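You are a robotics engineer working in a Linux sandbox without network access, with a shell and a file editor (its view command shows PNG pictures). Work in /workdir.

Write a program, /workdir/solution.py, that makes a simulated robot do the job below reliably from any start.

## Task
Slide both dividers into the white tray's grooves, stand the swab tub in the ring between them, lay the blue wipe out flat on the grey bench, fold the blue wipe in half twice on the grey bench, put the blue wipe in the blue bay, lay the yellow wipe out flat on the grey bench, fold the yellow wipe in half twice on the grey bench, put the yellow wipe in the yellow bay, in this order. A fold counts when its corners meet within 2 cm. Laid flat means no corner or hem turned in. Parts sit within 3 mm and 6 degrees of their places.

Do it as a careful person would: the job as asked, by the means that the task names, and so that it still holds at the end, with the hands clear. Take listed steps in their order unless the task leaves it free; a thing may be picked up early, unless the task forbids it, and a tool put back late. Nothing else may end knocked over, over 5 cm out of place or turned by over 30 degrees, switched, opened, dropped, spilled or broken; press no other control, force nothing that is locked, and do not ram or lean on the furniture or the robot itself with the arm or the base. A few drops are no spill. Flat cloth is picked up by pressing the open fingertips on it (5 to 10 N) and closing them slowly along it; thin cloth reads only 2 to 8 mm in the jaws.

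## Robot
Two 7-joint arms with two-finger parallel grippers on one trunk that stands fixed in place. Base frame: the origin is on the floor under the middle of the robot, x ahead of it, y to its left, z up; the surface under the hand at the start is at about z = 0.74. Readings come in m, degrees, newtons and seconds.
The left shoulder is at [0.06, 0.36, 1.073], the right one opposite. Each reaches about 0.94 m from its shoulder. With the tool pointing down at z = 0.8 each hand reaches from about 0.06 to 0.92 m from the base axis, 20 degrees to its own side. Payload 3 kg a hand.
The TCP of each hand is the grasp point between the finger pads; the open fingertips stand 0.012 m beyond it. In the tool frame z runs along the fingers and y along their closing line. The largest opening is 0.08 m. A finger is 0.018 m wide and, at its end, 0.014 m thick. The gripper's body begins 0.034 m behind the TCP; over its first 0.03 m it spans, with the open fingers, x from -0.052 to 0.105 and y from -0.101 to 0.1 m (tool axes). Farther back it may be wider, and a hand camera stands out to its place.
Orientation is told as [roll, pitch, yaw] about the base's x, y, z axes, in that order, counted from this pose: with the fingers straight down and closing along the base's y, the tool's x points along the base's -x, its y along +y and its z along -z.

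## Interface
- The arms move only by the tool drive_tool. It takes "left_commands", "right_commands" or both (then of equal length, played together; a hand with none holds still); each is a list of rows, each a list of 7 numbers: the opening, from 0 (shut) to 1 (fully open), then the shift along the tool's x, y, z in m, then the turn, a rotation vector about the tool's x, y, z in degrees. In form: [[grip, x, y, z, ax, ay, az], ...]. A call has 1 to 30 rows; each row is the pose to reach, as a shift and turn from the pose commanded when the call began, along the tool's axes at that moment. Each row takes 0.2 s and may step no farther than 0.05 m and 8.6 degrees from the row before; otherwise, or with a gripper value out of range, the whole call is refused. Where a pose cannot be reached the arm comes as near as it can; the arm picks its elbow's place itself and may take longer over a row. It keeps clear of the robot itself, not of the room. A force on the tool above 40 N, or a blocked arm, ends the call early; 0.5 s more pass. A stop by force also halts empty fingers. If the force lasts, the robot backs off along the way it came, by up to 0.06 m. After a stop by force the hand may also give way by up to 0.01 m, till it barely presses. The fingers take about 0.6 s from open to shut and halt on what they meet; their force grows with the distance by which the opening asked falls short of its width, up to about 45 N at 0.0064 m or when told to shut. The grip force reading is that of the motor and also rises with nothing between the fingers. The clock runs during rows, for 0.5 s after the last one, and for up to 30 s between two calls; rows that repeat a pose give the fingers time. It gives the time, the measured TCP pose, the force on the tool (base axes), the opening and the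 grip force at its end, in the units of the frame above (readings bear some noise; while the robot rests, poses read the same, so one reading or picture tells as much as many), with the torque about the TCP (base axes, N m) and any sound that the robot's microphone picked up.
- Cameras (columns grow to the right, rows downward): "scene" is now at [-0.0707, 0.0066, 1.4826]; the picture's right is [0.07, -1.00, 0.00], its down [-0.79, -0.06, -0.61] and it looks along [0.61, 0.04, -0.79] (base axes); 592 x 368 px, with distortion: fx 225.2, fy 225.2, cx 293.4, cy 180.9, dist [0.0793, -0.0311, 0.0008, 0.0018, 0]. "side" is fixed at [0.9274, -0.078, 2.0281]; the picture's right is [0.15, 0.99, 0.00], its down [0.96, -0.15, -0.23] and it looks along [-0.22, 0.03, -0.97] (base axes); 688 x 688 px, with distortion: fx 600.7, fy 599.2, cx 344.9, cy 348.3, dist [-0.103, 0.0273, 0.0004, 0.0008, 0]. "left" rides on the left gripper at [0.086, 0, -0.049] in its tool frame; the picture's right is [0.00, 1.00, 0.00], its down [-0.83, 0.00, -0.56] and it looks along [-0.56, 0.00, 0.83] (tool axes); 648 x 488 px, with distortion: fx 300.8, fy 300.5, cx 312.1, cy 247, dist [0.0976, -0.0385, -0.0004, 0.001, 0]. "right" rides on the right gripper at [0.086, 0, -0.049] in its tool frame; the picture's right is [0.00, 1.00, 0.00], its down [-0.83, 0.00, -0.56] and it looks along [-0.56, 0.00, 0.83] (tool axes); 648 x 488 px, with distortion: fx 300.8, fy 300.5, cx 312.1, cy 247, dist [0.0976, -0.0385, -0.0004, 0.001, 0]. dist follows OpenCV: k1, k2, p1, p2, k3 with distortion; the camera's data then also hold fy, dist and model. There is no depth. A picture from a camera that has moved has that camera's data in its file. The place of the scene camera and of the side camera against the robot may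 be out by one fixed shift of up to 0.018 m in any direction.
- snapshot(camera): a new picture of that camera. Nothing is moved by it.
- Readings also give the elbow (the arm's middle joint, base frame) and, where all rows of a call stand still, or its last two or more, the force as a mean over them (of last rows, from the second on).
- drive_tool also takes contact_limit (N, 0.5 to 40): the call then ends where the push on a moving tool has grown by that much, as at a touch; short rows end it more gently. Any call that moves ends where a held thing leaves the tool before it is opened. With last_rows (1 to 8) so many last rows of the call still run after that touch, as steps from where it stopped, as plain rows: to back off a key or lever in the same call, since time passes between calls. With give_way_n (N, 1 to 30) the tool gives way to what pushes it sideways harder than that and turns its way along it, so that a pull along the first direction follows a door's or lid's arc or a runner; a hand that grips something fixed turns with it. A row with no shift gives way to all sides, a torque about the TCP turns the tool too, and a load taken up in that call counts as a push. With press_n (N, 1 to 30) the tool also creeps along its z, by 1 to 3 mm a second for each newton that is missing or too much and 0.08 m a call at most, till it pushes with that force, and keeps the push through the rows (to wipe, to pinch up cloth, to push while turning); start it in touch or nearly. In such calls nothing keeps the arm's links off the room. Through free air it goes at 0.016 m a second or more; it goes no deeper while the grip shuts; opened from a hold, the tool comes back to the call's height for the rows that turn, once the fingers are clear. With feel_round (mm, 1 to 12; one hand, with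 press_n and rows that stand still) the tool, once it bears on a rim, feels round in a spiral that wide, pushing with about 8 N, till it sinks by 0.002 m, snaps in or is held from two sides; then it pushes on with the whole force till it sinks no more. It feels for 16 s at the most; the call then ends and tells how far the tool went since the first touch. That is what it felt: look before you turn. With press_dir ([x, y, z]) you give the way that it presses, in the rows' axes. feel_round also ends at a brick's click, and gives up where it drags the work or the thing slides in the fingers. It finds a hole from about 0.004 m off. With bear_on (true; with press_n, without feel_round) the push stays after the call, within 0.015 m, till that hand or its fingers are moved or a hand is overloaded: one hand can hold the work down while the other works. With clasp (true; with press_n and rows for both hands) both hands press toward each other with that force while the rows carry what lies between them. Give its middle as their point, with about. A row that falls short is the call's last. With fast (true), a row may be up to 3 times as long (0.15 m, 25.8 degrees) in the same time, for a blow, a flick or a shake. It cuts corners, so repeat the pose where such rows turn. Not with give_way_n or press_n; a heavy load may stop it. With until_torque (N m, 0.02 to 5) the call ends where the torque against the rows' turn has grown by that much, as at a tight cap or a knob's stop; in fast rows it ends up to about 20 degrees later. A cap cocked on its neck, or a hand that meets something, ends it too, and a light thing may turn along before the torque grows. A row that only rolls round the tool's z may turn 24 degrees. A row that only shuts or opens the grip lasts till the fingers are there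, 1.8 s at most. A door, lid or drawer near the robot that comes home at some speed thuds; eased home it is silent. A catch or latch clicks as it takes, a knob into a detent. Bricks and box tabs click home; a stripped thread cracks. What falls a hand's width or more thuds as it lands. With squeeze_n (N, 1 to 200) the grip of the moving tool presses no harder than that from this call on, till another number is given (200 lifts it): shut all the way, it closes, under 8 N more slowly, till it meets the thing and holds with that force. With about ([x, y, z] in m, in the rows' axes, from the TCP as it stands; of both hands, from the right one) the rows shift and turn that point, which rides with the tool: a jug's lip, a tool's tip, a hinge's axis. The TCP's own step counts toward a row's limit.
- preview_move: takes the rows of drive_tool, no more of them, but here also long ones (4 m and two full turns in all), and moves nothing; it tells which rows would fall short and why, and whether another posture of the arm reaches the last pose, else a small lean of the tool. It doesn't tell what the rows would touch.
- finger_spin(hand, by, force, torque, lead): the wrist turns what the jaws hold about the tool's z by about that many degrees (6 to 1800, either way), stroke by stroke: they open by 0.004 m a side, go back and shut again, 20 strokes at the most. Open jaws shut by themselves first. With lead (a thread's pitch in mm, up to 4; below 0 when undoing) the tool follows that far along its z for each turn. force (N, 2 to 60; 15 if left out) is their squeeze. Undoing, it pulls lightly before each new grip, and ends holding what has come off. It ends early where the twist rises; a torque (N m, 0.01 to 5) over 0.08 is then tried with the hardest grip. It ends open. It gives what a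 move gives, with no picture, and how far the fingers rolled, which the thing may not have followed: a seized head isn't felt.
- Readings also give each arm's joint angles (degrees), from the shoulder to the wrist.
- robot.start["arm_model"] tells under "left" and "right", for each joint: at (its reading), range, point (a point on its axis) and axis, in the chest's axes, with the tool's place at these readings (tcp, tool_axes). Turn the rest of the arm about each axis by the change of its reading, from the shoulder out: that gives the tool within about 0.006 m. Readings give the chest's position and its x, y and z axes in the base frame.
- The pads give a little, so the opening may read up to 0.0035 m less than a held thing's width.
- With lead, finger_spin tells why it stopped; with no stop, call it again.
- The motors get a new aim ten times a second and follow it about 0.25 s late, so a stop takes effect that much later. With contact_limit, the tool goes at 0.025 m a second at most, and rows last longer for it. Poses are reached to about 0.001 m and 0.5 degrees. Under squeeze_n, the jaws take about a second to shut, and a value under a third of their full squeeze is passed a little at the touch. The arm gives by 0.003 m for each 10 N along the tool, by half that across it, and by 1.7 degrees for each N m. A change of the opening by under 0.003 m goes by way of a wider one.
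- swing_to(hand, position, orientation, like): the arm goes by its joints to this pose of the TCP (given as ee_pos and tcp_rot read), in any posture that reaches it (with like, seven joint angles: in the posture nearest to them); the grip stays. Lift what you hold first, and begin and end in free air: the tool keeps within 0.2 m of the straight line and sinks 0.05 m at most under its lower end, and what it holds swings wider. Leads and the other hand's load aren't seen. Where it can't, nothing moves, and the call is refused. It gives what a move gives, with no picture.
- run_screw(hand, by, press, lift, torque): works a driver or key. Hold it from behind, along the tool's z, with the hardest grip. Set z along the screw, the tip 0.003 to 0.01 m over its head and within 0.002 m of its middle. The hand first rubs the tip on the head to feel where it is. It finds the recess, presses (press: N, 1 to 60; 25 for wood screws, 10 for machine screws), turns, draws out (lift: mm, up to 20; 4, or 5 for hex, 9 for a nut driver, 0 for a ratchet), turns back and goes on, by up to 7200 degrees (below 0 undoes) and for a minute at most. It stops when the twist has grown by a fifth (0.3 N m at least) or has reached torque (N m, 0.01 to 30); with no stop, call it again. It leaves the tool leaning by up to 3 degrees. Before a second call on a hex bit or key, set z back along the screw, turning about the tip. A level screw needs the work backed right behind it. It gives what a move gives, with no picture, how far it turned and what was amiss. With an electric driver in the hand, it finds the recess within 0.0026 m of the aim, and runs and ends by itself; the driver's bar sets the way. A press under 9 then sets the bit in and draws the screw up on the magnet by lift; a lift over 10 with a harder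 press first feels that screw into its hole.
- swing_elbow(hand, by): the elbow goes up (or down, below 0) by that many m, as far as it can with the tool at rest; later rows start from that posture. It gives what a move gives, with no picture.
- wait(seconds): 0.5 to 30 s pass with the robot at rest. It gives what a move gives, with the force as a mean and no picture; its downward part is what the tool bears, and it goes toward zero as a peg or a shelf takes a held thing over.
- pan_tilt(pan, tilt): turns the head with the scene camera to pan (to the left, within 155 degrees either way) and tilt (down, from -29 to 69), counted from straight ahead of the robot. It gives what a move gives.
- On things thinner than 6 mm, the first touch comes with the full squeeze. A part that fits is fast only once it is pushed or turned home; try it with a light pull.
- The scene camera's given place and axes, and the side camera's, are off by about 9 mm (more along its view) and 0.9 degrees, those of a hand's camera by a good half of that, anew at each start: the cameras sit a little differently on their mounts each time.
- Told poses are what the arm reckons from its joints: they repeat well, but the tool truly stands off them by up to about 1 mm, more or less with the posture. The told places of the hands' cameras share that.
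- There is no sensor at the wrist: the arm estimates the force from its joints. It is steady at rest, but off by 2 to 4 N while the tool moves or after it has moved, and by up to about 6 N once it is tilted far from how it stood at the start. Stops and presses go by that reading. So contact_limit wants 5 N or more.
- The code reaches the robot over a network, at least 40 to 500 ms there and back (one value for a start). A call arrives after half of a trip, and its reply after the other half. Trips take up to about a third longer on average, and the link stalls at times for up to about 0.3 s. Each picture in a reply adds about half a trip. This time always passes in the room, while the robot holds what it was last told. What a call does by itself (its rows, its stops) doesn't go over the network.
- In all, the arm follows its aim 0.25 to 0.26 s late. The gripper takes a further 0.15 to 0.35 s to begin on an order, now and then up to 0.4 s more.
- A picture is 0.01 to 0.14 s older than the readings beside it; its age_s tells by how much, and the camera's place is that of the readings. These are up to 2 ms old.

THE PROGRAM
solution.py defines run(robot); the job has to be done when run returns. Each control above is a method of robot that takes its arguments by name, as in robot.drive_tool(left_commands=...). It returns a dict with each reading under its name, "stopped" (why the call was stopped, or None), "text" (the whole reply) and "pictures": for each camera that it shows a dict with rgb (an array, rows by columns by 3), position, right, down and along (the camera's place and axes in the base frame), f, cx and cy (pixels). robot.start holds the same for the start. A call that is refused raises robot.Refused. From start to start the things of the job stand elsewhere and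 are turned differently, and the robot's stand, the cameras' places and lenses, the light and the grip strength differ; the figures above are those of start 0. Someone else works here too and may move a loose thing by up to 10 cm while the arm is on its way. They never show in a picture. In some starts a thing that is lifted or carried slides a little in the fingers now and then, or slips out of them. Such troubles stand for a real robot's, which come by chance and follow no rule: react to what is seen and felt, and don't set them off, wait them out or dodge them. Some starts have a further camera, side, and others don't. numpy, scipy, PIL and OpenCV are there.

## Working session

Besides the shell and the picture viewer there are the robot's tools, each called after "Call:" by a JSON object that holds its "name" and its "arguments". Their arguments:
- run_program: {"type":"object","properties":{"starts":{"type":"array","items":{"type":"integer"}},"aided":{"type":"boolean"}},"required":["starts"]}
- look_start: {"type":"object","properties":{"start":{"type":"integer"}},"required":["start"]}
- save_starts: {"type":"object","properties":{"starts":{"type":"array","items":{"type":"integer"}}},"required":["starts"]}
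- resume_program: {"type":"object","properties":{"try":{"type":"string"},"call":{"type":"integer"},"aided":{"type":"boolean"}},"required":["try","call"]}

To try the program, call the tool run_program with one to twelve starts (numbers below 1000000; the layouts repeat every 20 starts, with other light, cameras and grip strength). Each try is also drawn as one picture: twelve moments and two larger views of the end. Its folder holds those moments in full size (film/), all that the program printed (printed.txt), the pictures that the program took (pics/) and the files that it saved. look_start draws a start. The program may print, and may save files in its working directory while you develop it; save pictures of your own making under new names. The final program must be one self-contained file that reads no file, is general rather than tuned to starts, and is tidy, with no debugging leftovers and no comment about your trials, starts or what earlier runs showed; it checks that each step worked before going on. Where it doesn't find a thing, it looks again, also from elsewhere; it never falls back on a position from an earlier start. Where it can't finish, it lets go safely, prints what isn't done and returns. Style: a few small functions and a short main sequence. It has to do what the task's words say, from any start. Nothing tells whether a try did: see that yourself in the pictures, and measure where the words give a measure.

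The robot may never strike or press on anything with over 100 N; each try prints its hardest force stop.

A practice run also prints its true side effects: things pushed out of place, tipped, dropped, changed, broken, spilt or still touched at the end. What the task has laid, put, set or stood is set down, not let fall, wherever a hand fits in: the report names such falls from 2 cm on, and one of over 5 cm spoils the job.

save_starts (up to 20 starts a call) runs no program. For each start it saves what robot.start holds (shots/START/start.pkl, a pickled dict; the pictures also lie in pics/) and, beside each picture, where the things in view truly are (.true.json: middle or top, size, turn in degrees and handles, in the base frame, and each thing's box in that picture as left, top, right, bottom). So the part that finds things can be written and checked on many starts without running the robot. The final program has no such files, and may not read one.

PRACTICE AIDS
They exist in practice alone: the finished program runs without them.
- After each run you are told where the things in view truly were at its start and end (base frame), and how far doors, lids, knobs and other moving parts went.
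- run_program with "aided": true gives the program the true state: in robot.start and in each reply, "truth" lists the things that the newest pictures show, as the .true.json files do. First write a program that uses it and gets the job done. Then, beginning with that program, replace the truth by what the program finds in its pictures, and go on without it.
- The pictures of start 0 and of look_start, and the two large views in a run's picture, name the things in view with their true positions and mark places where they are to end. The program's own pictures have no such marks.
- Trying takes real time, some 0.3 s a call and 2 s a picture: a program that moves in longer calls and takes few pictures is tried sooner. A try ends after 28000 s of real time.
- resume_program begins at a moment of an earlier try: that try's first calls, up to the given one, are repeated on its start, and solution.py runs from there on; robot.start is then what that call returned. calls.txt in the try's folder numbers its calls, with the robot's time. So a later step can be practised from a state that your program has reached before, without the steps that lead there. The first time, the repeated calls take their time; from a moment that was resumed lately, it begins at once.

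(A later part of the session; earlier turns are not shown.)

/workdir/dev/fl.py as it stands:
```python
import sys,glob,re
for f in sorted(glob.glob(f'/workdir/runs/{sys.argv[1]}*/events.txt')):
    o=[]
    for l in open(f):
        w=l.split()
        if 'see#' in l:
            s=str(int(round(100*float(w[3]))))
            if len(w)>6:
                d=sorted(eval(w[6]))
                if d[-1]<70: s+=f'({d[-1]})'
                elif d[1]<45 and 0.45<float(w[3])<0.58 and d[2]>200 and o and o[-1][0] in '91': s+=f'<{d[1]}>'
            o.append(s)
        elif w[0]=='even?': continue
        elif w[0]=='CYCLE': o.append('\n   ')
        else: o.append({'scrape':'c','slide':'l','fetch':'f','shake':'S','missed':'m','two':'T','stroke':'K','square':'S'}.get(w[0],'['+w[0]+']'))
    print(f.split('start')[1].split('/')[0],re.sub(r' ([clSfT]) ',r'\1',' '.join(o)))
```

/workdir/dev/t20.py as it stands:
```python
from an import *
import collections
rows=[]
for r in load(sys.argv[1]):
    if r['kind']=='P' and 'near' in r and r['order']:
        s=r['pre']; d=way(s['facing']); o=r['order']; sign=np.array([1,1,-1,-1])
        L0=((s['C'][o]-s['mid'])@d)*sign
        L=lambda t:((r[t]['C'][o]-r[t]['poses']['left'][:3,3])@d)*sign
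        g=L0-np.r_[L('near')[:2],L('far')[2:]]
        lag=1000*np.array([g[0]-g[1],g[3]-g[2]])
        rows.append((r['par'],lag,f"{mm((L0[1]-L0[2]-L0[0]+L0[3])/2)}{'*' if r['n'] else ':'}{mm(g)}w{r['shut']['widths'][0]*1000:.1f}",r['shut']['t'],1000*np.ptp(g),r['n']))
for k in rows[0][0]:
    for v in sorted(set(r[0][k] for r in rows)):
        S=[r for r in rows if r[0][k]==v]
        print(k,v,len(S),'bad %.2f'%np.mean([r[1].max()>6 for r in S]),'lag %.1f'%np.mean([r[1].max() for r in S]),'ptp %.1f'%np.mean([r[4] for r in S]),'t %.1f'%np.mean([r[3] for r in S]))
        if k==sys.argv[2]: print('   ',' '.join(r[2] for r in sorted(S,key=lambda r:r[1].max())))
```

```bash
cd /workdir/dev; python3 t20.py 060 style; python3 fl.py 060 | grep " m\|K"
```

```text
op 0.058 35 bad 0.29 lag 4.1 ptp 15.5 t 9.6
op 0.063 37 bad 0.19 lag 3.2 ptp 15.5 t 11.6
force 6 41 bad 0.17 lag 3.1 ptp 14.4 t 11.8
force 18 31 bad 0.32 lag 4.4 ptp 17.0 t 9.1
lean 2 38 bad 0.21 lag 3.2 ptp 16.5 t 9.7
lean 9 34 bad 0.26 lag 4.2 ptp 14.4 t 11.8
style fast 6 bad 0.17 lag 4.3 ptp 20.9 t 4.5
    0*[30,31,29,27]w3.8 -7*[36,35,-10,-10]w3.6 -2:[30,31,26,28]w3.7 2*[30,30,0,3]w3.9 0:[25,22,29,29]w5.0 -1*[6,-11,20,23]w4.7
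style lead 13 bad 0.31 lag 5.4 ptp 11.4 t 15.3
    0:[31,30,27,27]w5.5 -2*[30,29,31,32]w7.2 -3*[20,19,9,9]w4.2 2:[26,24,29,30]w4.7 4:[25,22,31,32]w8.2 0:[26,23,28,30]w8.6 -2:[34,33,19,23]w8.7 -3:[30,29,22,26]w4.5 -3*[25,27,20,24]w9.0 3*[29,22,10,10]w3.7 3*[29,18,22,21]w3.6 -4*[34,36,5,17]w5.0 -3:[30,29,29,47]w3.9
style s3 16 bad 0.19 lag 2.7 ptp 12.5 t 12.3
    3:[29,29,29,29]w4.6 -1:[30,29,28,28]w4.9 3:[30,31,30,30]w4.8 0*[31,32,-6,-5]w4.0 0*[32,33,18,19]w4.1 3:[30,31,27,28]w4.2 0:[31,36,27,28]w4.0 2:[30,29,28,28]w4.0 -1*[28,28,26,29]w3.4 -1*[37,34,8,7]w4.6 5*[27,23,-13,-12]w3.6 1*[25,22,31,31]w4.1 -2*[27,26,33,36]w3.7 -9*[34,28,24,23]w3.8 7*[30,23,30,30]w7.0 0*[30,21,9,9]w2.9
style s6 20 bad 0.30 lag 3.9 ptp 18.5 t 10.5
    -1*[-5,-4,29,28]w7.3 5*[9,11,29,28]w3.2 -1*[31,32,3,3]w4.2 2*[-4,-1,31,31]w7.9 -4*[30,30,-6,-7]w3.4 2*[27,27,32,31]w4.2 -11:[31,30,23,22]w4.6 -1:[30,28,26,26]w4.7 -2*[34,31,16,16]w3.8 -1*[26,24,31,29]w4.0 3*[24,22,30,31]w3.5 -2*[2,-1,31,31]w7.7 0:[28,25,27,28]w9.5 1:[27,22,28,29]w5.8 -4*[31,24,18,17]w8.3 -5*[13,7,29,28]w3.7 0*[28,29,20,28]w6.8 -9*[12,3,32,30]w5.0 -6*[18,7,30,30]w5.8 -8*[23,6,30,30]w3.8
style soft 17 bad 0.18 lag 2.8 ptp 16.0 t 7.9
    2*[30,30,-11,-12]w4.9 2*[26,26,31,30]w4.2 0*[27,27,29,29]w4.0 1:[28,28,26,26]w4.3 -1:[30,30,26,26]w5.8 -2*[29,29,24,24]w6.5 0*[7,8,-51,-50]w0.0 -1*[31,30,30,29]w4.6 -9*[17,18,26,27]w4.2 0:[26,24,29,30]w3.8 -3:[28,25,23,26]w4.2 2*[31,31,-2,2]w4.2 -5*[22,22,23,28]w3.2 0*[32,27,4,4]w3.5 -1*[38,31,1,1]w3.6 -1:[28,21,17,26]w4.6 -5*[31,31,15,24]w3.6
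```

```bash
cd /workdir; ls; wc -l src/*; cat mk.sh mkfinal.sh; cat src/a_core.py
```

```text
__pycache__
dev
flat.sh
mk.sh
mkfinal.sh
pics
runs
seen.sh
sh.sh
shots
solution.py
src
src_v1
src_v2
src_v3
src_v4
src_v5
src_v6
src_v7
src_v8
start0
tr.sh
v
  311 src/a_core.py
  280 src/b_parts.py
  106 src/c_see.py
  286 src/d_cloth.py
  184 src/e_fold.py
   30 src/f_main.py
 1197 total
#!/bin/bash
cd /workdir; cat src/[a-y]_*.py dev/harness.py $(for f in "$@"; do echo dev/$f; done) > solution.py; python3 -m py_compile solution.py; date
#!/bin/bash
cd /workdir; cat src/[a-y]_*.py | grep -v "# DEV" > solution.py; python3 -m py_compile solution.py; python3 -m pyflakes solution.py 2>/dev/null; wc -l solution.py; date
"""Stocks a cleaning-kit tray: two dividers, a swab tub and two folded wipes."""
from itertools import product

import cv2
import numpy as np
from scipy.ndimage import gaussian_filter1d, minimum_filter1d
from scipy.optimize import least_squares
from scipy.spatial import ConvexHull
from scipy.spatial.transform import Rotation

HANDS = ("left", "right")
SIDE = {"left": 1, "right": -1}
SHOULDER = {hand: np.array([0.06, 0.36 * SIDE[hand], 1.073]) for hand in HANDS}
UP = np.array([0.0, 0.0, 1.0])
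BENCH = 0.74            # height of the bench top
FINGERTIP = 0.012       # fingertips beyond the TCP
OPEN = 0.08             # largest opening of a hand


class Failed(Exception):
    """A step that could not be done."""


# ---------------------------------------------------------------- geometry

def unit(v):
    return np.asarray(v, float) / (np.linalg.norm(v, axis=-1, keepdims=True) + 1e-12)


def gap(a, b):
    return np.linalg.norm(np.asarray(a)[..., :2] - np.asarray(b)[..., :2], axis=-1)


def heading(v):
    return np.degrees(np.arctan2(v[1], v[0]))


def way(angle):
    return np.array([np.cos(np.radians(angle)), np.sin(np.radians(angle)), 0.0])


def wrap(angle, period=360):
    return (angle + period / 2) % period - period / 2


def at_height(p, z):
    return np.array([p[0], p[1], z], float)


def frame(position, yaw=0.0, pitch=0.0, roll=0.0):
    pose = np.eye(4)
    pose[:3, :3] = Rotation.from_euler("xyz", [roll, pitch, yaw], degrees=True).as_matrix()
    pose[:3, 3] = position
    return pose


FINGERS_DOWN = np.diag([-1.0, 1.0, -1.0, 1.0])


def tool(position, yaw=0.0, pitch=0.0, roll=0.0):
    """A pose of the TCP; with no angles its fingers point down and close along y."""
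    return frame(position, yaw, pitch, roll) @ FINGERS_DOWN


def shifted(pose, by):
    return frame(by) @ pose


def nudged(pose, by):
    """The pose shifted and turned (rotation vector) in its own axes."""
    change = frame(by[:3])
    change[:3, :3] = Rotation.from_rotvec(by[3:]).as_matrix()
    return pose @ change


def placed(pose, points):
    return np.asarray(points, float) @ pose[:3, :3].T + pose[:3, 3]


def box(xs, ys, zs):
    return np.array(list(product(xs, ys, zs)), float)


def disc(radius, z=0.0, count=32):
    turn = np.linspace(0, 2 * np.pi, count, endpoint=False)
    return np.c_[radius * np.cos(turn), radius * np.sin(turn), np.full(count, z)]


# ---------------------------------------------------------------- pictures

CONTRAST = {"blue": (-1, 0, 1), "yellow": (0.5, 0.5, -1), "red": (1, -1, 0), "green": (-0.5, 1, -0.5)}


class View:
    """A picture with its camera; fix is the error of the camera's told pose."""

    def __init__(self, picture, fix):
        self.lens = np.array([[picture["f"], 0, picture["cx"]],
                              [0, picture.get("fy", picture["f"]), picture["cy"]], [0, 0, 1.0]])
        self.dist = np.asarray(picture.get("dist", np.zeros(5)), float)
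        self.told = frame(picture["position"])
        axes = np.array([picture["right"], picture["down"], picture["along"]], float).T
        self.told[:3, :3] = Rotation.from_matrix(axes).as_matrix()
        self.pose = nudged(self.told, fix)
        rgb = np.asarray(picture["rgb"], np.float32) + 8
        ratios = (rgb / rgb[..., 1:2])[::4, ::4].reshape(-1, 3)
        greys = ratios[np.ptp(ratios, axis=1) < 0.25]
        self.rgb = rgb / np.median(greys if len(greys) else ratios, axis=0)

    def rays(self, pixels):
        flat = cv2.undistortPointsIter(np.asarray(pixels, float).reshape(-1, 1, 2), self.lens,
                                       self.dist, None, None, (3, 30, 1e-6))[:, 0]
        return np.c_[flat, np.ones(len(flat))]

    def on_plane(self, pixels, z):
        eye, ways = self.pose[:3, 3], self.rays(pixels) @ self.pose[:3, :3].T
        return eye + ways * ((z - eye[2]) / np.minimum(ways[:, 2:], -0.05))

    def pixels(self, points):
        seen = placed(np.linalg.inv(self.pose), points)
        x, y = np.moveaxis(seen[..., :2] / np.maximum(seen[..., 2:], 1e-3), -1, 0)
        k1, k2, p1, p2, k3 = self.dist
        r = np.minimum(x * x + y * y, 2.5)
        bend = 1 + r * (k1 + r * (k2 + r * k3))
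        bent = np.stack([x * bend + 2 * p1 * x * y + p2 * (r + 2 * x * x),
                         y * bend + 2 * p2 * x * y + p1 * (r + 2 * y * y)], -1)
        return bent * np.diag(self.lens)[:2] + self.lens[:2, 2]

    def mask(self, colour):
        light = np.log(cv2.GaussianBlur(self.rgb, (0, 0), 0.8))
        red, blue = light[..., 0] - light[..., 1], light[..., 2] - light[..., 1]
        return {"blue": (blue - red > 0.18) & (blue > 0.02) & (red < -0.04),
                "yellow": (blue < -0.2) & (red > -0.04) & (red < -blue),
                "red": red - np.abs(blue) > 0.22,
                "green": (red < -0.22) & (blue < -0.1)}[colour]

    def cover(self, colour):
        """How much of each pixel the colour fills, from 0 to 1."""
        tint = cv2.GaussianBlur(self.rgb @ np.float32(CONTRAST[colour]) / self.rgb.sum(2), (0, 0), 0.8)
        mask = self.mask(colour)
        full = np.median(tint[mask]) if mask.any() else 1.0
        return np.float32(np.clip(tint / full, 0, 1) * cv2.dilate(np.uint8(mask), np.ones((3, 3))))

    def blobs(self, colour, least=12):
        """The connected patches of a colour as masks, the largest first."""
        _, labels, stats, _ = cv2.connectedComponentsWithStats(self.mask(colour).astype(np.uint8))
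        order = 1 + np.argsort(-stats[1:, cv2.CC_STAT_AREA])
        return [labels == k for k in order[:12] if stats[k, cv2.CC_STAT_AREA] >= least]

    def middle(self, blob, z):
        return self.on_plane(np.argwhere(blob).mean(0)[::-1], z)[0]

    def area(self, blob, z):
        return cv2.contourArea(np.float32(self.on_plane(outline(blob), z)[:, :2]))

    def edge(self, blob, colour):
        """Rays through the outline of a patch, to a fraction of a pixel."""
        rim = outline(blob)
        along = unit(np.roll(rim, -3, 0) - np.roll(rim, 3, 0))
        outward = np.c_[-along[:, 1], along[:, 0]]
        probes = (rim[:, None] + np.linspace(-3, 3, 25)[:, None] * outward[:, None]).astype(np.float32)
        profile = cv2.remap(self.rgb @ np.float32(CONTRAST[colour]), probes, None, cv2.INTER_LINEAR)
        profile -= profile[:, -3:].mean(1, keepdims=True)
        step = np.maximum(profile[:, :3].mean(1), 1e-3)
        offset = np.clip(profile / step[:, None], 0, 1).sum(1) / 4 - 3.125
        keep = (rim > 4).all(1) & (rim < np.array(blob.shape[::-1]) - 5).all(1) & (step > np.median(step) / 2)
        return self.rays(rim + offset[:, None] * outward)[keep][::2]


def outline(mask):
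    contours = cv2.findContours(mask.astype(np.uint8), cv2.RETR_EXTERNAL, cv2.CHAIN_APPROX_NONE)[0]
    return max(contours, key=cv2.contourArea)[:, 0].astype(float)


def misfit(camera, rays, solids):
    """By how many pixels each ray passes outside the silhouette of convex solids."""
    gaps = []
    for solid in solids:
        seen = placed(np.linalg.inv(camera), solid)
        sides = ConvexHull(seen[:, :2] / np.maximum(seen[:, 2:], 0.01), qhull_options="QJ").equations
        gaps.append((rays @ sides.T).max(1))
    return 300 * np.min(gaps, axis=0)


def solve(residuals, spread):
    """Robust fit of parameters expected within spread of zero; gives them and the share that fits."""
    spread = np.asarray(spread, float)
    x = np.ones(len(spread))
    for scale in (8.0, 2.0, 0.7):
        x = least_squares(lambda x: np.r_[residuals((x - 1) * spread), x - 1], x, loss="cauchy",
                          f_scale=scale, diff_step=1e-4, max_nfev=15, ftol=1e-4).x
    return (x - 1) * spread, np.mean(np.abs(residuals((x - 1) * spread)) < 1.5)


# ---------------------------------------------------------------- the robot

class Rig:
    """The robot, moved by poses in the base frame, with what it has learnt of its cameras and of the tray."""

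    def __init__(self, robot):
        self.robot = robot
        self.state = robot.start
        self.fix = {camera: np.zeros(6) for camera in HANDS + ("scene",)}
        self.tray = None
        self.opening = {hand: min(self.width(hand), OPEN) for hand in HANDS}

    def pose(self, hand):
        roll, pitch, yaw = self.state[hand + "_tcp_rot"]
        return tool(self.state[hand + "_ee_pos"], yaw, pitch, roll)

    def place(self, hand):
        return self.pose(hand)[:3, 3]

    def width(self, hand):
        return self.state[hand + "_gripper_width"]

    def force(self, hand):
        return np.array(self.state[hand + "_force"])

    def look(self, camera):
        return View(self.robot.snapshot(camera=camera)["pictures"][camera], self.fix[camera])

    def follow(self, *stations, step=0.04, **options):
        """Leads the hands through stations, each a pose for every hand; gives why it stopped early, if it did."""
        marks = {hand: np.array([coordinates(hand, pose) for pose in [self.pose(hand), *(s[hand] for s in stations)]])
                 for hand in stations[0]}
        legs = np.abs(np.diff(list(marks.values()), axis=1))
        counts = np.maximum(np.linalg.norm(legs[..., :3], axis=2) / step, legs[..., 3:].sum(2) / 8.4)
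        ends = np.r_[0, np.cumsum(np.maximum(1, np.ceil(counts.max(0))))]
        rows = {hand: [tool(c[:3], *c[3:]) for c in
                       np.transpose([np.interp(np.arange(ends[-1] + 1), ends, m) for m in marks[hand].T])]
                for hand in marks}
        for first in range(0, int(ends[-1]), 30):
            commands = {hand + "_commands": [row(self.opening[hand], poses[first], pose)
                                             for pose in poses[first + 1:first + 31]]
                        for hand, poses in rows.items()}
            self.state = self.robot.drive_tool(**commands, **options)
            if self.state["stopped"]:
                break
        return self.state["stopped"]

    def move(self, hand, *poses, **options):
        return self.follow(*({hand: pose} for pose in poses), **options)

    def grip(self, hands, opening, rows=1, **options):
        """Brings the fingers of the hands to an opening, over so many rows."""
        commands = {}
        for hand in hands:
            widths = np.linspace(self.opening[hand], opening, rows + 1)[1:]
            commands[hand + "_commands"] = [row(width, np.eye(4), np.eye(4)) for width in widths]
            self.opening[hand] = opening
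        self.state = self.robot.drive_tool(**commands, **options)

    def gather(self, hands, step, rise=0.0):
        """Shuts the fingers slowly and without pauses, rising toward the end; gives why it stopped early, if it did."""
        rows = max(2, int(max(map(self.width, hands)) / step))
        self.state = self.robot.drive_tool(**{
            hand + "_commands": [row(width, self.pose(hand), shifted(self.pose(hand), [0, 0.0002 * (k % 2), np.interp(width, (0.012, 0.028), (rise, 0))]))
                                 for k, width in enumerate(np.linspace(self.width(hand), 0, rows + 1))][1:] for hand in hands})
        self.opening.update(dict.fromkeys(hands, 0.0))
        return self.state["stopped"]

    def travel(self, hand, pose, clear=0.15):
        """Goes to a pose by way of a height that is clear of the things on the bench."""
        ends = [self.pose(hand), pose]
        over = [shifted(end, UP * max(0.0, BENCH + clear - end[2, 3])) for end in ends]
        stopped = self.move(hand, *over, pose)
        return not stopped and np.linalg.norm(self.place(hand) - pose[:3, 3]) < 0.006


def coordinates(hand, pose):
    """Position, yaw, pitch and roll of a tool pose, the yaw within the wrist's range."""
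    roll, pitch, yaw = Rotation.from_matrix((pose @ FINGERS_DOWN)[:3, :3]).as_euler("xyz", degrees=True)
    middle = -55 * SIDE[hand]
    return np.r_[pose[:3, 3], middle + wrap(yaw - middle), pitch, roll]


def row(opening, start, pose):
    change = np.linalg.inv(start) @ pose
    turn = Rotation.from_matrix(change[:3, :3]).as_rotvec(degrees=True)
    return np.r_[np.clip(opening / OPEN, 0, 1), change[:3, 3], turn].tolist()


def viewpoint(target, distance, yaw, pitch, slant=34):
    """The tool pose whose camera sees the target from that far, at a slant to the fingers."""
    return tool(target, yaw, pitch) @ frame([-0.086, 0, 0.049], 0, -slant) @ frame([0, 0, -distance], 0, slant)


def stretch(hand, pose):
    """Distance from the shoulder to the wrist; the arm is straight at 0.72."""
    axis = pose[:3, 2]
    arm = pose[:3, 3] - 0.207 * axis - SHOULDER[hand]
    return np.linalg.norm(arm - 0.088 * unit(arm - (arm @ axis) * axis))


def reaching(hand, position, yaw, rise=0.1):
    """The most upright tool pose at a position from which the hand can still rise."""
    for lean in range(0, 55, 5):
        pose = tool(position, yaw, -lean)
        if max(stretch(hand, pose), stretch(hand, shifted(pose, rise * UP))) < 0.69 + lean / 2000:
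            break
    return pose


def overlook(hand, target, distance):
    """The steepest pose in reach that shows the target in the part of the picture that the fingers leave free."""
    for pitch in np.arange(np.interp(gap(target, SHOULDER[hand]), (0.36, 0.48), (40, 20)), -35, -5):
        pose = viewpoint(target, distance, heading(target - SHOULDER[hand]), pitch, 22)
        if stretch(hand, pose) < 0.68:
            break
    return pose
```

```bash
cd /workdir; cat src/e_fold.py src/f_main.py
```

```text
# ---------------------------------------------------------------- folding and stowing a wipe

CORNER = 135        # heading of the loose corners of a wipe that has been folded twice
DEPTH = 0.026       # how far behind those corners the hand holds it
FIRST_FOLD = dict(inset=0.022, opening=0.03, lean=0, least=0.00175)
SECOND_FOLD = dict(inset=0.017, opening=0.066, lean=9, least=0.00175)


def crease(shape, inset):
    """Middle, half length and facing of the line across the wipe on which the hands take it."""
    (right, left), _ = midlines(shape.quad())
    return (left + right) / 2, max(gap(left, right) / 2 - inset, NEAREST), heading(left - right) - 90


def sight(rig, colour, shape, opening, lean):
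    """Brings both hands over the wipe and sees it anew from both sides; gives nothing if it has been moved."""
    middle, _, facing = crease(shape, 0)
    approach(rig, abreast(middle, 0.083, facing, lean=lean), opening, 0.125)
    seen = Shape([rig.look(hand) for hand in HANDS], colour, middle, rig.tray, reach=0.17)
    return seen if gap(seen.quad()[:, None], shape.quad()).min(1).max() < 0.015 else None


def fold(rig, colour, shape, inset, opening, lean, least):
    """Lifts the wipe by its middle line, so that it hangs in half, and draws it back up over the bench's edge."""
    n = 1 + (opening > 0.05); par = begin(f"F{n}", end="iron"); rec("far", shape)  # DEV
    rise = 0  # DEV
    if n == 2: rise = 0.004; opening = 0.062; inset = 0.012; par["end"] = "tilt"  # DEV
    shape = sight(rig, colour, shape, opening, lean)
    if shape is None:
        return False
    middle, half, facing = crease(shape, inset)
    pair_up(rec("pre", shape, mid=middle, facing=facing + 180), middle, facing + 180, n)  # DEV
    lifted = take_up(rig, abreast(middle, half, facing, lean=lean), opening, least, rise)
    if lifted:
        poses, back = abreast(WORK + [0.08 - 0.65 * half, 0, 0], half, 0, lean=lean), way(180)
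        over = poses["left"][0, 3] - EDGE + 0.02
        trail(rig, poses, back, (0.05, 0.125, 0))
        rec("hang")  # DEV
        trail(rig, poses, back, (0.07, 0.135, 25), (0.13, 0.135, 50), (over, 0.13, 50), (over, 0.083, 50), step=0.025)
        trail(rig, poses, back, (over - 0.055, 0.07, 50), (0.13, 0.052, 48), (0.06, 0.045, 44), (0.04, 0.034, 37), (0.02, 0.018, 25))
        if par["end"] == "iron":  # DEV
            trail(rig, poses, back, (0.01, 0.006, 0)); let_go(rig, poses, 0.035)  # DEV
            trail(rig, poses, back, (0.01, 0.003, 0), (-0.03, 0.003, 0), (-0.03, 0.023, 0), (-0.01, 0.06, 0), step=0.01)  # DEV
            return True  # DEV
        let_go(rig, poses, 0.035)
        trail(rig, poses, back, (-0.015, 0.018, 25), (-0.02, 0.04, 0), (0, 0.06, 0), step=0.01)
    carry(rig, abreast(WORK, 0.1, 0, 0.06, lean))
    return lifted


def turn_lengthwise(rig, colour, shape):
    """Turns the halved wipe till its loose edges are to the left; gives its shape, if it is still even."""
    for _ in range(4):
        if not is_even(shape, 1, 0.01):
            break
        across, _ = sorted(midlines(shape.quad()), key=lambda line: gap(*line))
        facing = wrap(heading(across[1] - across[0]) - 120, 180) + 30
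        if -8 < facing < 15 and gap(shape.middle, WORK) < 0.04:
            return shape
        slide(rig, across.mean(0), 4 - facing)
        shape = survey(rig, colour)
    return None


def fold_twice(rig, colour, shape):
    """Folds the flat wipe, and stops at a fold that has gone wrong; gives its shape."""
    fold(rig, colour, shape, **FIRST_FOLD)
    shape = survey(rig, colour)
    rec("post", shape)  # DEV
    for _ in range(3):
        shape = turn_lengthwise(rig, colour, shape)
        if shape is None:
            break
        if fold(rig, colour, shape, **SECOND_FOLD):
            shape = survey(rig, colour, WORK, "right", 0.28); rec("post", shape, back=way(180)); return shape  # DEV
            return survey(rig, colour, WORK, "right", 0.28)
        shape = survey(rig, colour)
    return survey(rig, colour)


def take_corner(rig, shape):
    """Shuts the right hand round the four loose corners, which gathers them, and lifts the wipe if it has them all."""
    quad = shape.quad()
    quad = np.roll(quad, -(quad @ way(CORNER)).argmax(), 0)
    out = unit(unit(quad[0] - quad[1]) + unit(quad[0] - quad[3]))
    behind = (shape.rim @ out).max() + 0.003 - shape.rim @ out
    rec("pre", shape, back=out, over=quad[0] @ out - (shape.rim @ out).max())  # DEV
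    for depth in (DEPTH, DEPTH + 0.012):
        poses = {"right": tool(shape.rim[np.abs(behind - depth) < 0.01].mean(0), heading(out))}
        approach(rig, poses, OPEN)
        pinch(rig, poses, 0.5, 0.003, 0.0039)
        rec("shut", widths=np.array([rig.width("right")]), back=out); RECS[-1]["depth"] = depth  # DEV
        if rig.width("right") > 0.0025:
            trail(rig, poses, -out, (0.012, 0.04, 0), (0.06, 0.16, 0))
            return rig.width("right") > 0.001
        let_go(rig, poses, OPEN)
        lift_off(rig, poses)
    return False


def set_down(rig, corner):
    """Lays the folded wipe down with its loose corners at a frame whose x points out over them, and pats them flat."""
    poses, back, floor = {"right": corner @ tool([-DEPTH, 0, 0])}, -corner[:3, 0], corner[2, 3] - BENCH
    par = RECS[-1]["par"]; par.update(tilt=25, pull=0); tilt, pull = -par["tilt"], par["pull"]  # DEV
    trail(rig, poses, back, (0.045, 0.15, 0), (0.04, 0.085, 0), (0.02, 0.045, tilt / 2), (0, floor + 0.028, tilt), (0, floor + 0.02, tilt))
    let_go(rig, poses, 0.035)
    rig.opening["right"] = 0.052
    trail(rig, poses, back, (0, floor + 0.025, tilt), *[(0, 0.045, tilt / 2)] * 3, (0, 0.08, 0), (0.055, 0.08, 0))
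    rec("off", back=-back)  # DEV
    rig.grip(poses, 0.0)
    if pull:  # DEV
        trail(rig, poses, back, (0.05, floor + 0.012, 0), (0.05, floor + 0.002, 0))
        trail(rig, poses, back, (0.05, floor + 0.001, 0), (0.05 + pull, floor + 0.001, 0), step=0.005)
        rec("pulled", back=-back)  # DEV
    trail(rig, poses, back, *((behind + pull, floor + height, 0) for behind in (0.05, 0.038, 0.026, 0.013, 0, -0.012)
                              for height in (0.034, 0.012, 0.002, 0.002, 0.034)), (-0.012, 0.06, 0), step=0.022)


def neaten(rig, colour, shape):
    """Gathers the corners of the folded wipe and lays it down again till it is even; gives its shape."""
    for _ in range(3):
        begin("hop")  # DEV
        if is_even(shape, 2, 0.35) and take_corner(rig, shape):
            set_down(rig, frame(WORK + [0, 0.035, 0], CORNER))
        shape = survey(rig, colour, WORK + [0.05, -0.02, 0], "right", 0.28)
        rec("post", shape, back=way(CORNER))  # DEV
        if is_even(shape, 2) or not is_even(shape, 2, 0.35):
            break
    return shape


def put_in_bay(rig, colour):
    """Takes the held wipe high over the tray's parts and lays it in its bay; tells whether it lies well there."""
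    side, middle = np.sign(BAY[colour]), placed(rig.tray, [0, BAY[colour], 0])
    corner = rig.tray @ frame([0.06, side * 0.169, 0], side * 45)
    carry(rig, raised({"right": rig.pose("right")}, 0.2), raised({"right": rig.tray @ tool([0, 0.15, 0])}, 0.25),
          raised({"right": corner @ tool([-0.07, 0, 0])}, 0.25))
    set_down(rig, corner)
    rig.travel("right", viewpoint(middle, 0.28, 0, 18, 20))
    shape = Shape([rig.look("right")], colour, middle, z=FLOOR + 0.003, reach=0.13)
    rec("post", shape, back=corner[:3, 0])  # DEV
    return is_even(shape, 2, 0.15)


def take_back(rig, colour):
    """Brings a wipe that lies badly in its bay back to the work place."""
    for yaw in (0, 90, 45):
        poses = {"right": rig.tray @ tool([0, BAY[colour], 0], yaw)}
        rig.opening["right"] = 0.06
        rig.travel("right", raised(poses, 0.06)["right"])
        pinch(rig, poses, 8, -0.005)
        if rig.width("right") > 0.001:
            lift_off(rig, poses, 0.33)
            trail(rig, {"right": tool(WORK, 90)}, way(0), (0.1, 0.3, 0), (0.04, 0.1, 0), (-0.04, 0.006, 0), step=0.025)
            let_go(rig, poses, 0.05)
            lift_off(rig, poses, 0.06)
            mark("back")  # DEV
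            return
        lift_off(rig, poses, 0.14)


def stow_wipe(rig, colour):
    """Lays a wipe out, folds it and puts it in its bay; begins anew where a step has gone wrong."""
    found = [middle for middle, _ in spot(rig.look("scene"), colour, BENCH + 0.015, 20) if gap(middle, rig.tray[:3, 3]) > 0.22]
    V["colour"] = colour; V["cycle"] = V.get("cycle", -1) + 1; ev("CYCLE")  # DEV
    for place in found[:1] + [WORK] * 7:
        shape = fold_twice(rig, colour, lay_flat(rig, colour, place))
        if not is_even(shape, 2, 0.35):
            ev("BAD1")  # DEV
            continue
        shape = neaten(rig, colour, shape)
        if not is_even(shape, 2):
            ev("BAD3")  # DEV
            continue
        follow_tray(rig, list(BAY)[list(BAY).index(colour):])
        begin("bay")  # DEV
        if take_corner(rig, survey(rig, colour, shape.middle, "right", 0.28)):
            if put_in_bay(rig, colour):
                rig.move("right", tool([0.56, -0.36, 0.93]))
                return
            take_back(rig, colour)
    raise Failed(f"the {colour} wipe would not stay folded corner on corner")


# ---------------------------------------------------------------- the job

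def stand_clear(rig):
    """Sets down whatever the hands still hold, opens them and lifts them clear."""
    laden = [hand for hand in HANDS if rig.opening[hand] == 0 and rig.width(hand) > 0.001]
    if laden:
        rig.follow(raised({hand: rig.pose(hand) for hand in laden}, 0.006), contact_limit=7)
        rig.grip(laden, 0.055)
    for hand in HANDS:
        if rig.place(hand)[2] < TOUCH + 0.14:
            rig.follow(raised({hand: rig.pose(hand)}, 0.14))


def run(robot):
    rig = Rig(robot)
    steps = [("find the tray", find_tray),
             ("slide both dividers into their grooves", insert_dividers),
             ("stand the swab tub in its ring", stand_tub),
             ("calibrate the left hand's camera", ready_left),
             ("lay out, fold and stow the blue wipe", lambda rig: stow_wipe(rig, "blue")),
             ("lay out, fold and stow the yellow wipe", lambda rig: stow_wipe(rig, "yellow"))]
    try:
        while steps:
            steps[0][1](rig)
            steps.pop(0)
    except (Failed, robot.Refused) as problem:
        print(f"Stopped: {problem}. Not done: {'; '.join(name for name, _ in steps)}.")
    stand_clear(rig)
```

```bash
cd /workdir; cat src/d_cloth.py
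```

```text
# ---------------------------------------------------------------- handling a wipe

TOUCH = BENCH + FINGERTIP + 0.002       # height of the TCP with the fingertips on a wipe
WORK = np.array([0.40, 0.01, BENCH])    # where both arms work freely side by side
NEAREST = 0.046                         # half the least gap between the two TCPs
GIVE = 0.0003                           # of an arm along its tool, for each newton


def raised(poses, height):
    """The poses with the fingertips that high over a wipe."""
    return {hand: shifted(pose, (TOUCH + height - pose[2, 3]) * UP) for hand, pose in poses.items()}


def abreast(middle, half, facing, height=0.0, lean=0.0, toe=(90, 90)):
    """Both hands back to back, each half from the middle and turned in by its toe."""
    pair = frame(at_height(middle, TOUCH + height), facing)
    return {hand: pair @ tool([0, SIDE[hand] * half, 0], -SIDE[hand] * turn, -lean) for hand, turn in zip(HANDS, toe)}


def carry(rig, *stations, step=0.025):
    """Follows the stations, and goes on where a jolt or a slip stops the move."""
    for _ in range(4):
        start = {hand: rig.pose(hand) for hand in stations[0]}
        if not rig.follow(*stations, step=step):
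            return
        hand = next(iter(start))
        places = np.array([station[hand][:3, 3] for station in (start, *stations)])
        off = np.linalg.norm(places - rig.place(hand), axis=1)
        stations = stations[np.argmin(off[:-1] + off[1:] - np.linalg.norm(np.diff(places, axis=0), axis=1)):]
    raise Failed("an arm is blocked")


def approach(rig, poses, opening, height=0.055):
    """Brings the hands over the poses, keeping low where they come near the trunk."""
    rig.opening.update(dict.fromkeys(poses, opening))
    over = raised(poses, height)
    halfway = {}
    for hand, pose in over.items():
        start, end = coordinates(hand, rig.pose(hand)), coordinates(hand, pose)
        middle = (start + end) / 2
        halfway[hand] = tool(middle[:3] - abs(start[2] - end[2]) / 4 * UP, *middle[3:])
    rig.follow(halfway, over)
    return all(gap(rig.place(hand), pose[:3, 3]) < 0.008 for hand, pose in over.items())


def press(rig, poses, force, under=0.0015):
    """Sets the fingertips down with about that force, told by how far the arms give."""
    rig.follow(raised(poses, 0.018))
    aim = raised(poses, -under)
    if rig.follow(aim, step=0.005):
        aim = {hand: rig.pose(hand) for hand in poses}
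    bear_down(rig, {hand: force - (rig.place(hand)[2] - aim[hand][2, 3]) / GIVE for hand in poses})


def bear_down(rig, forces):
    rig.follow({hand: shifted(rig.pose(hand), -GIVE * force * UP) for hand, force in forces.items()})


def lift_off(rig, hands, height=0.05):
    carry(rig, raised({hand: rig.pose(hand) for hand in hands}, height))


def survey(rig, colour, place=WORK, hand="left", distance=0.41):
    """Looks down on the wipe with one hand's camera, the other hand aside."""
    other = HANDS[hand == "left"]
    if gap(rig.place(other), ASIDE[other][:3, 3]) > 0.02:
        approach(rig, {other: ASIDE[other]}, OPEN, ASIDE[other][2, 3] - TOUCH)
    elsewhere = [(0.62, 0.25), (0.45, 0.05), (0.72, 0.05), (0.5, 0.4)]
    for attempt in range(7):
        pose = overlook(hand, at_height(place, BENCH), distance if place[0] < 0.55 else 0.32)
        approach(rig, {hand: pose}, OPEN, pose[2, 3] - TOUCH)
        try:
            shape = Shape([rig.look(hand)], colour, at_height(place, BENCH), rig.tray)
        except Failed:
            if not elsewhere:
                raise
            place = elsewhere.pop(0)
            continue
        if shape.real.all() or gap(shape.middle, place) < 0.02:
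            break
        place = shape.middle
    mark("survey", shape)  # DEV
    return shape


def sides_of(quad):
    return gap(quad, np.roll(quad, -1, 0))


def is_even(shape, folds, slack=0.0):
    """Whether the outline is that of a wipe which lies flat, or is folded corner on corner so many times."""
    quad = shape.quad()
    sizes = np.sort(sides_of(quad)) / WIPE * np.repeat([(1, 1), (2, 1), (2, 2)][folds], 2)
    strays = max(abs(cv2.pointPolygonTest(np.float32(quad[:, :2]), tuple(point[:2]), True)) for point in shape.rim[::3])
    blunt = gap(quad[:, None], shape.rim).min(1).max()
    if shape.share > 0.85 or folds: mark("    even?", folds, round(shape.share, 3), mm(sides_of(quad)), mm(strays), mm(blunt))  # DEV
    return (sizes.min() > (0.963, 0.93, 0.86)[folds] - slack and sizes.max() < 1.06 + slack and shape.share * 2 ** folds > 0.93
            and strays < 0.008 + slack / 20 and blunt < (0.011 if folds else 0.008) + slack / 12)


def midlines(quad):
    """The two lines that join the middles of opposite sides: across from right to left, and along from near to far."""
    middles = (quad + np.roll(quad, -1, 0)) / 2
    across, along = sorted((middles[::2], middles[1::2]), key=lambda line: abs(unit(line[0] - line[1])[0]))
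    return across[across[:, 1].argsort()], along[along[:, 0].argsort()]


def drag(rig, grab, yaw, opening, *path):
    """Presses the left fingertips on the wipe and slides it along a path of places, each with a turn."""
    poses = {"left": tool(grab, yaw)}
    approach(rig, poses, opening, 0.07)
    press(rig, poses, 5)
    z = rig.place("left")[2]
    carry(rig, *({"left": tool(at_height(goal, z), yaw + turn)} for goal, turn in path), step=0.02)
    lift_off(rig, poses, 0.07)


def slide(rig, grab, turn):
    """Turns the wipe as a whole and brings it to the work place."""
    yaw = (heading(grab - SHOULDER["left"]) + heading(WORK - SHOULDER["left"]) - turn) / 2
    drag(rig, grab, yaw, OPEN, (WORK, turn))
    mark("slide", round(turn), round(gap(grab, WORK), 2))  # DEV


def fetch(rig, shape):
    """Slides the wipe to the work place, first toward the robot and so clear of the other wipe."""
    grab = shape.inside(shape.middle + 0.3 * way(-120), 0.018)
    yaw = heading(grab + WORK - 2 * SHOULDER["left"])
    drag(rig, grab, yaw, 0.015, ((0.46, max(grab[1], 0.03)), 0), (WORK - [0.06, 0.08, 0], 0))
    mark("fetch")  # DEV


def swing(shape, grab, turn):
    """The path on which a drag turns the wipe about its middle at the work place."""
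    return [(placed(frame(WORK, part), grab - shape.middle), part) for part in np.linspace(0, turn, 4)[1:]]


def scrape(rig, shape, outward):
    """Slides one side of the wipe over the bench's edge and back, which hangs and scrapes its folds out."""
    depth, opening = (0.04, 0.05) if shape.share > 0.6 else (0.025, 0.02)
    grab, turn = shape.inside(shape.middle - 0.06 * way(outward), depth), wrap(180 - outward)
    path = swing(shape, grab, turn)
    y = path[-1][0][1]
    drag(rig, grab, -55 - turn / 2, opening, *path, ((EDGE + 0.04, y), turn), ((WORK[0] + 0.06, y), turn))
    mark("scrape", round(outward))  # DEV


def skew(shape):
    """The ends of the wipe's shorter diagonal, the left one first, and by how much it is shorter."""
    short, long = sorted((shape.tips()[k::2] for k in (0, 1)), key=lambda ends: gap(*ends))
    return short[np.argsort(-short[:, 1])], gap(*long) - gap(*short)


def astride(ends, inset):
    """A pose for each hand on a diagonal, inside its end, and the way from the right to the left one."""
    along = unit(ends[0] - ends[1])
    return {hand: tool(end - SIDE[hand] * inset * along, heading(end - SHOULDER[hand]), -10) for hand, end in zip(HANDS, ends)}, along


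def apart(poses, by):
    return {hand: shifted(pose, SIDE[hand] * by) for hand, pose in poses.items()}


def square_up(rig, ends, shortfall):
    """Draws the shorter diagonal of the flat wipe out with a fingertip on either end."""
    poses, along = astride(ends, 0.035)
    approach(rig, poses, 0.0)
    press(rig, poses, 5)
    rig.follow(apart({hand: rig.pose(hand) for hand in HANDS}, (0.001 + shortfall / 1.9) * along), step=0.003)
    lift_off(rig, poses, 0.06)
    mark("square", round(1000 * shortfall))  # DEV


def stroke(rig, shape):
    """Strokes the bluntest corner of the wipe outward while the other hand holds the wipe down."""
    ends = np.roll(shape.quad(), -gap(shape.quad(), shape.tips()).argmax(), 0)[::2]
    hand, other = HANDS if ends[0, 1] > ends[1, 1] else HANDS[::-1]
    poses, along = astride(ends[::SIDE[hand]], 0.055)
    approach(rig, poses, 0.0)
    press(rig, {other: poses[other]}, 5)
    trail(rig, {hand: poses[hand]}, SIDE[hand] * along, (0, 0.02, 0), (0, 0.002, 0), (0.065, 0.002, 0), step=0.006)
    lift_off(rig, poses, 0.06)
    mark("stroke")  # DEV


def pinch(rig, poses, force, under=0.0015, step=0.0032, rise=0.0):
    """Presses the open fingertips on the wipe and shuts them along it."""
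    press(rig, poses, force, under)
    for _ in range(4):
        if not rig.gather(poses, step, rise):
            break
        bear_down(rig, dict.fromkeys(poses, force))
    rig.grip(poses, 0.0)


def let_go(rig, hands, opening):
    """Opens the fingers along the wipe, which smooths out the pinch."""
    rig.grip(hands, opening, 2)
    if rig.state["stopped"]:
        rig.grip(hands, opening)


def take_up(rig, poses, opening, least, rise=0.0):
    """Pinches the wipe and lifts it a little; lets go again unless each hold reads at least so thick."""
    if not approach(rig, poses, opening):
        mark("unreached")  # DEV
        return False
    pinch(rig, poses, 8, rise=rise)
    rec("shut", widths=np.array(list(map(rig.width, poses))))  # DEV
    if min(map(rig.width, poses)) > least:
        carry(rig, raised(poses, 0.04), step=0.012)
        if min(map(rig.width, poses)) > least:
            return True
        carry(rig, raised(poses, 0), step=0.012)
    mark("missed", np.array(list(map(rig.width, poses))))  # DEV
    let_go(rig, poses, opening)
    lift_off(rig, poses)
    return False


def tilted(pose, toward, angle):
    """The pose with the fingers swung by an angle toward a level direction."""
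    return nudged(pose, np.r_[0, 0, 0, np.radians(angle) * np.cross(toward, UP) @ pose[:3, :3]])


def trail(rig, poses, back, *path, step=0.018):
    """Leads the hands along a path: how far back from the poses, how high, and how far the fingers swing back."""
    carry(rig, *(raised({hand: shifted(tilted(pose, back, tilt), behind * back) for hand, pose in poses.items()}, height)
                 for behind, height, tilt in path), step=step)


def spread(rig, shape, holds):
    """Lifts the wipe by two holds, so that its folds fall open, and trails it down again."""
    begin("two"); rec("pre", shape, holds=holds)  # DEV
    middle, half, facing = holds.mean(0), max(gap(*holds) / 2, NEAREST), heading(holds[1] - holds[0]) + 90
    turn = wrap(4 - facing, 180)
    if abs(turn) > 11 or gap(middle, WORK) > 0.06:
        goal = WORK - 0.04 * way(facing + turn)
        drag(rig, middle, wrap(facing + 55 + turn / 2, 180) - 55 - turn / 2, 0.07, *swing(shape, middle, turn)[:2], (goal, turn))
        middle, facing = goal, facing + turn
    lean = 9 * (half < 0.08)
    if take_up(rig, abreast(middle, half, wrap(facing, 180), lean=lean), 0.032, 0.001):
        poses = abreast(WORK - [0.08, 0, 0], half, 0, lean=lean)
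        trail(rig, poses, way(0), (0.11, 0.12, 0), (0.21, 0.25, 0), step=0.025)
        trail(rig, poses, way(0), (0.21, 0.21, 0), (0.135, 0.13, 0), (0.06, 0.055, 0), (0, 0.006, 0), step=0.022)
        let_go(rig, poses, 0.04)
        lift_off(rig, poses, 0.06)
    carry(rig, abreast(WORK, half + 0.05, 0, 0.07, lean))
    mark("two", RECS[-1].get("shut", {}).get("widths", ""))  # DEV


def lay_flat(rig, colour, place):
    """Brings the wipe to the work place and opens it there, square to the robot; gives its shape."""
    shape = survey(rig, colour, place)
    before, stalls, pulls = shape.share, 0, 0
    for _ in range(45):
        if gap(shape.middle, WORK) > 0.15:
            fetch(rig, shape)
            before = 0
        elif is_even(shape, 0, 0.004 * min(stalls, 5)):
            (right, left), _ = midlines(shape.quad())
            turn, before = 94 - heading(left - right), 0
            if abs(turn) > 11 or gap(shape.middle, WORK) > 0.035:
                slide(rig, shape.middle, turn)
            elif skew(shape)[1] > 0.003 + 0.001 * pulls:
                square_up(rig, *skew(shape))
                pulls += 1
            else:
                return shape
        elif 1 - shape.share < 0.9 * (1 - before):
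            scrape(rig, shape, shape.lack())
            before = shape.share
        elif shape.share > 0.93 and stalls % 2:
            stroke(rig, shape)
            stalls += 1
        elif shape.share > 0.8 and stalls % 5 < 4 or not shape.hems():
            scrape(rig, shape, 90 + wrap(shape.lack(), 90))
            before, stalls = shape.share, stalls + 1
        else:
            hems = shape.hems()
            spread(rig, shape, hems[(0, 0, 1, 0, 2)[stalls % 5] % len(hems)])
            before, stalls = min(shape.share, 0.55), stalls + 1
        shape = survey(rig, colour)
    raise Failed(f"the {colour} wipe would not lie flat")
```

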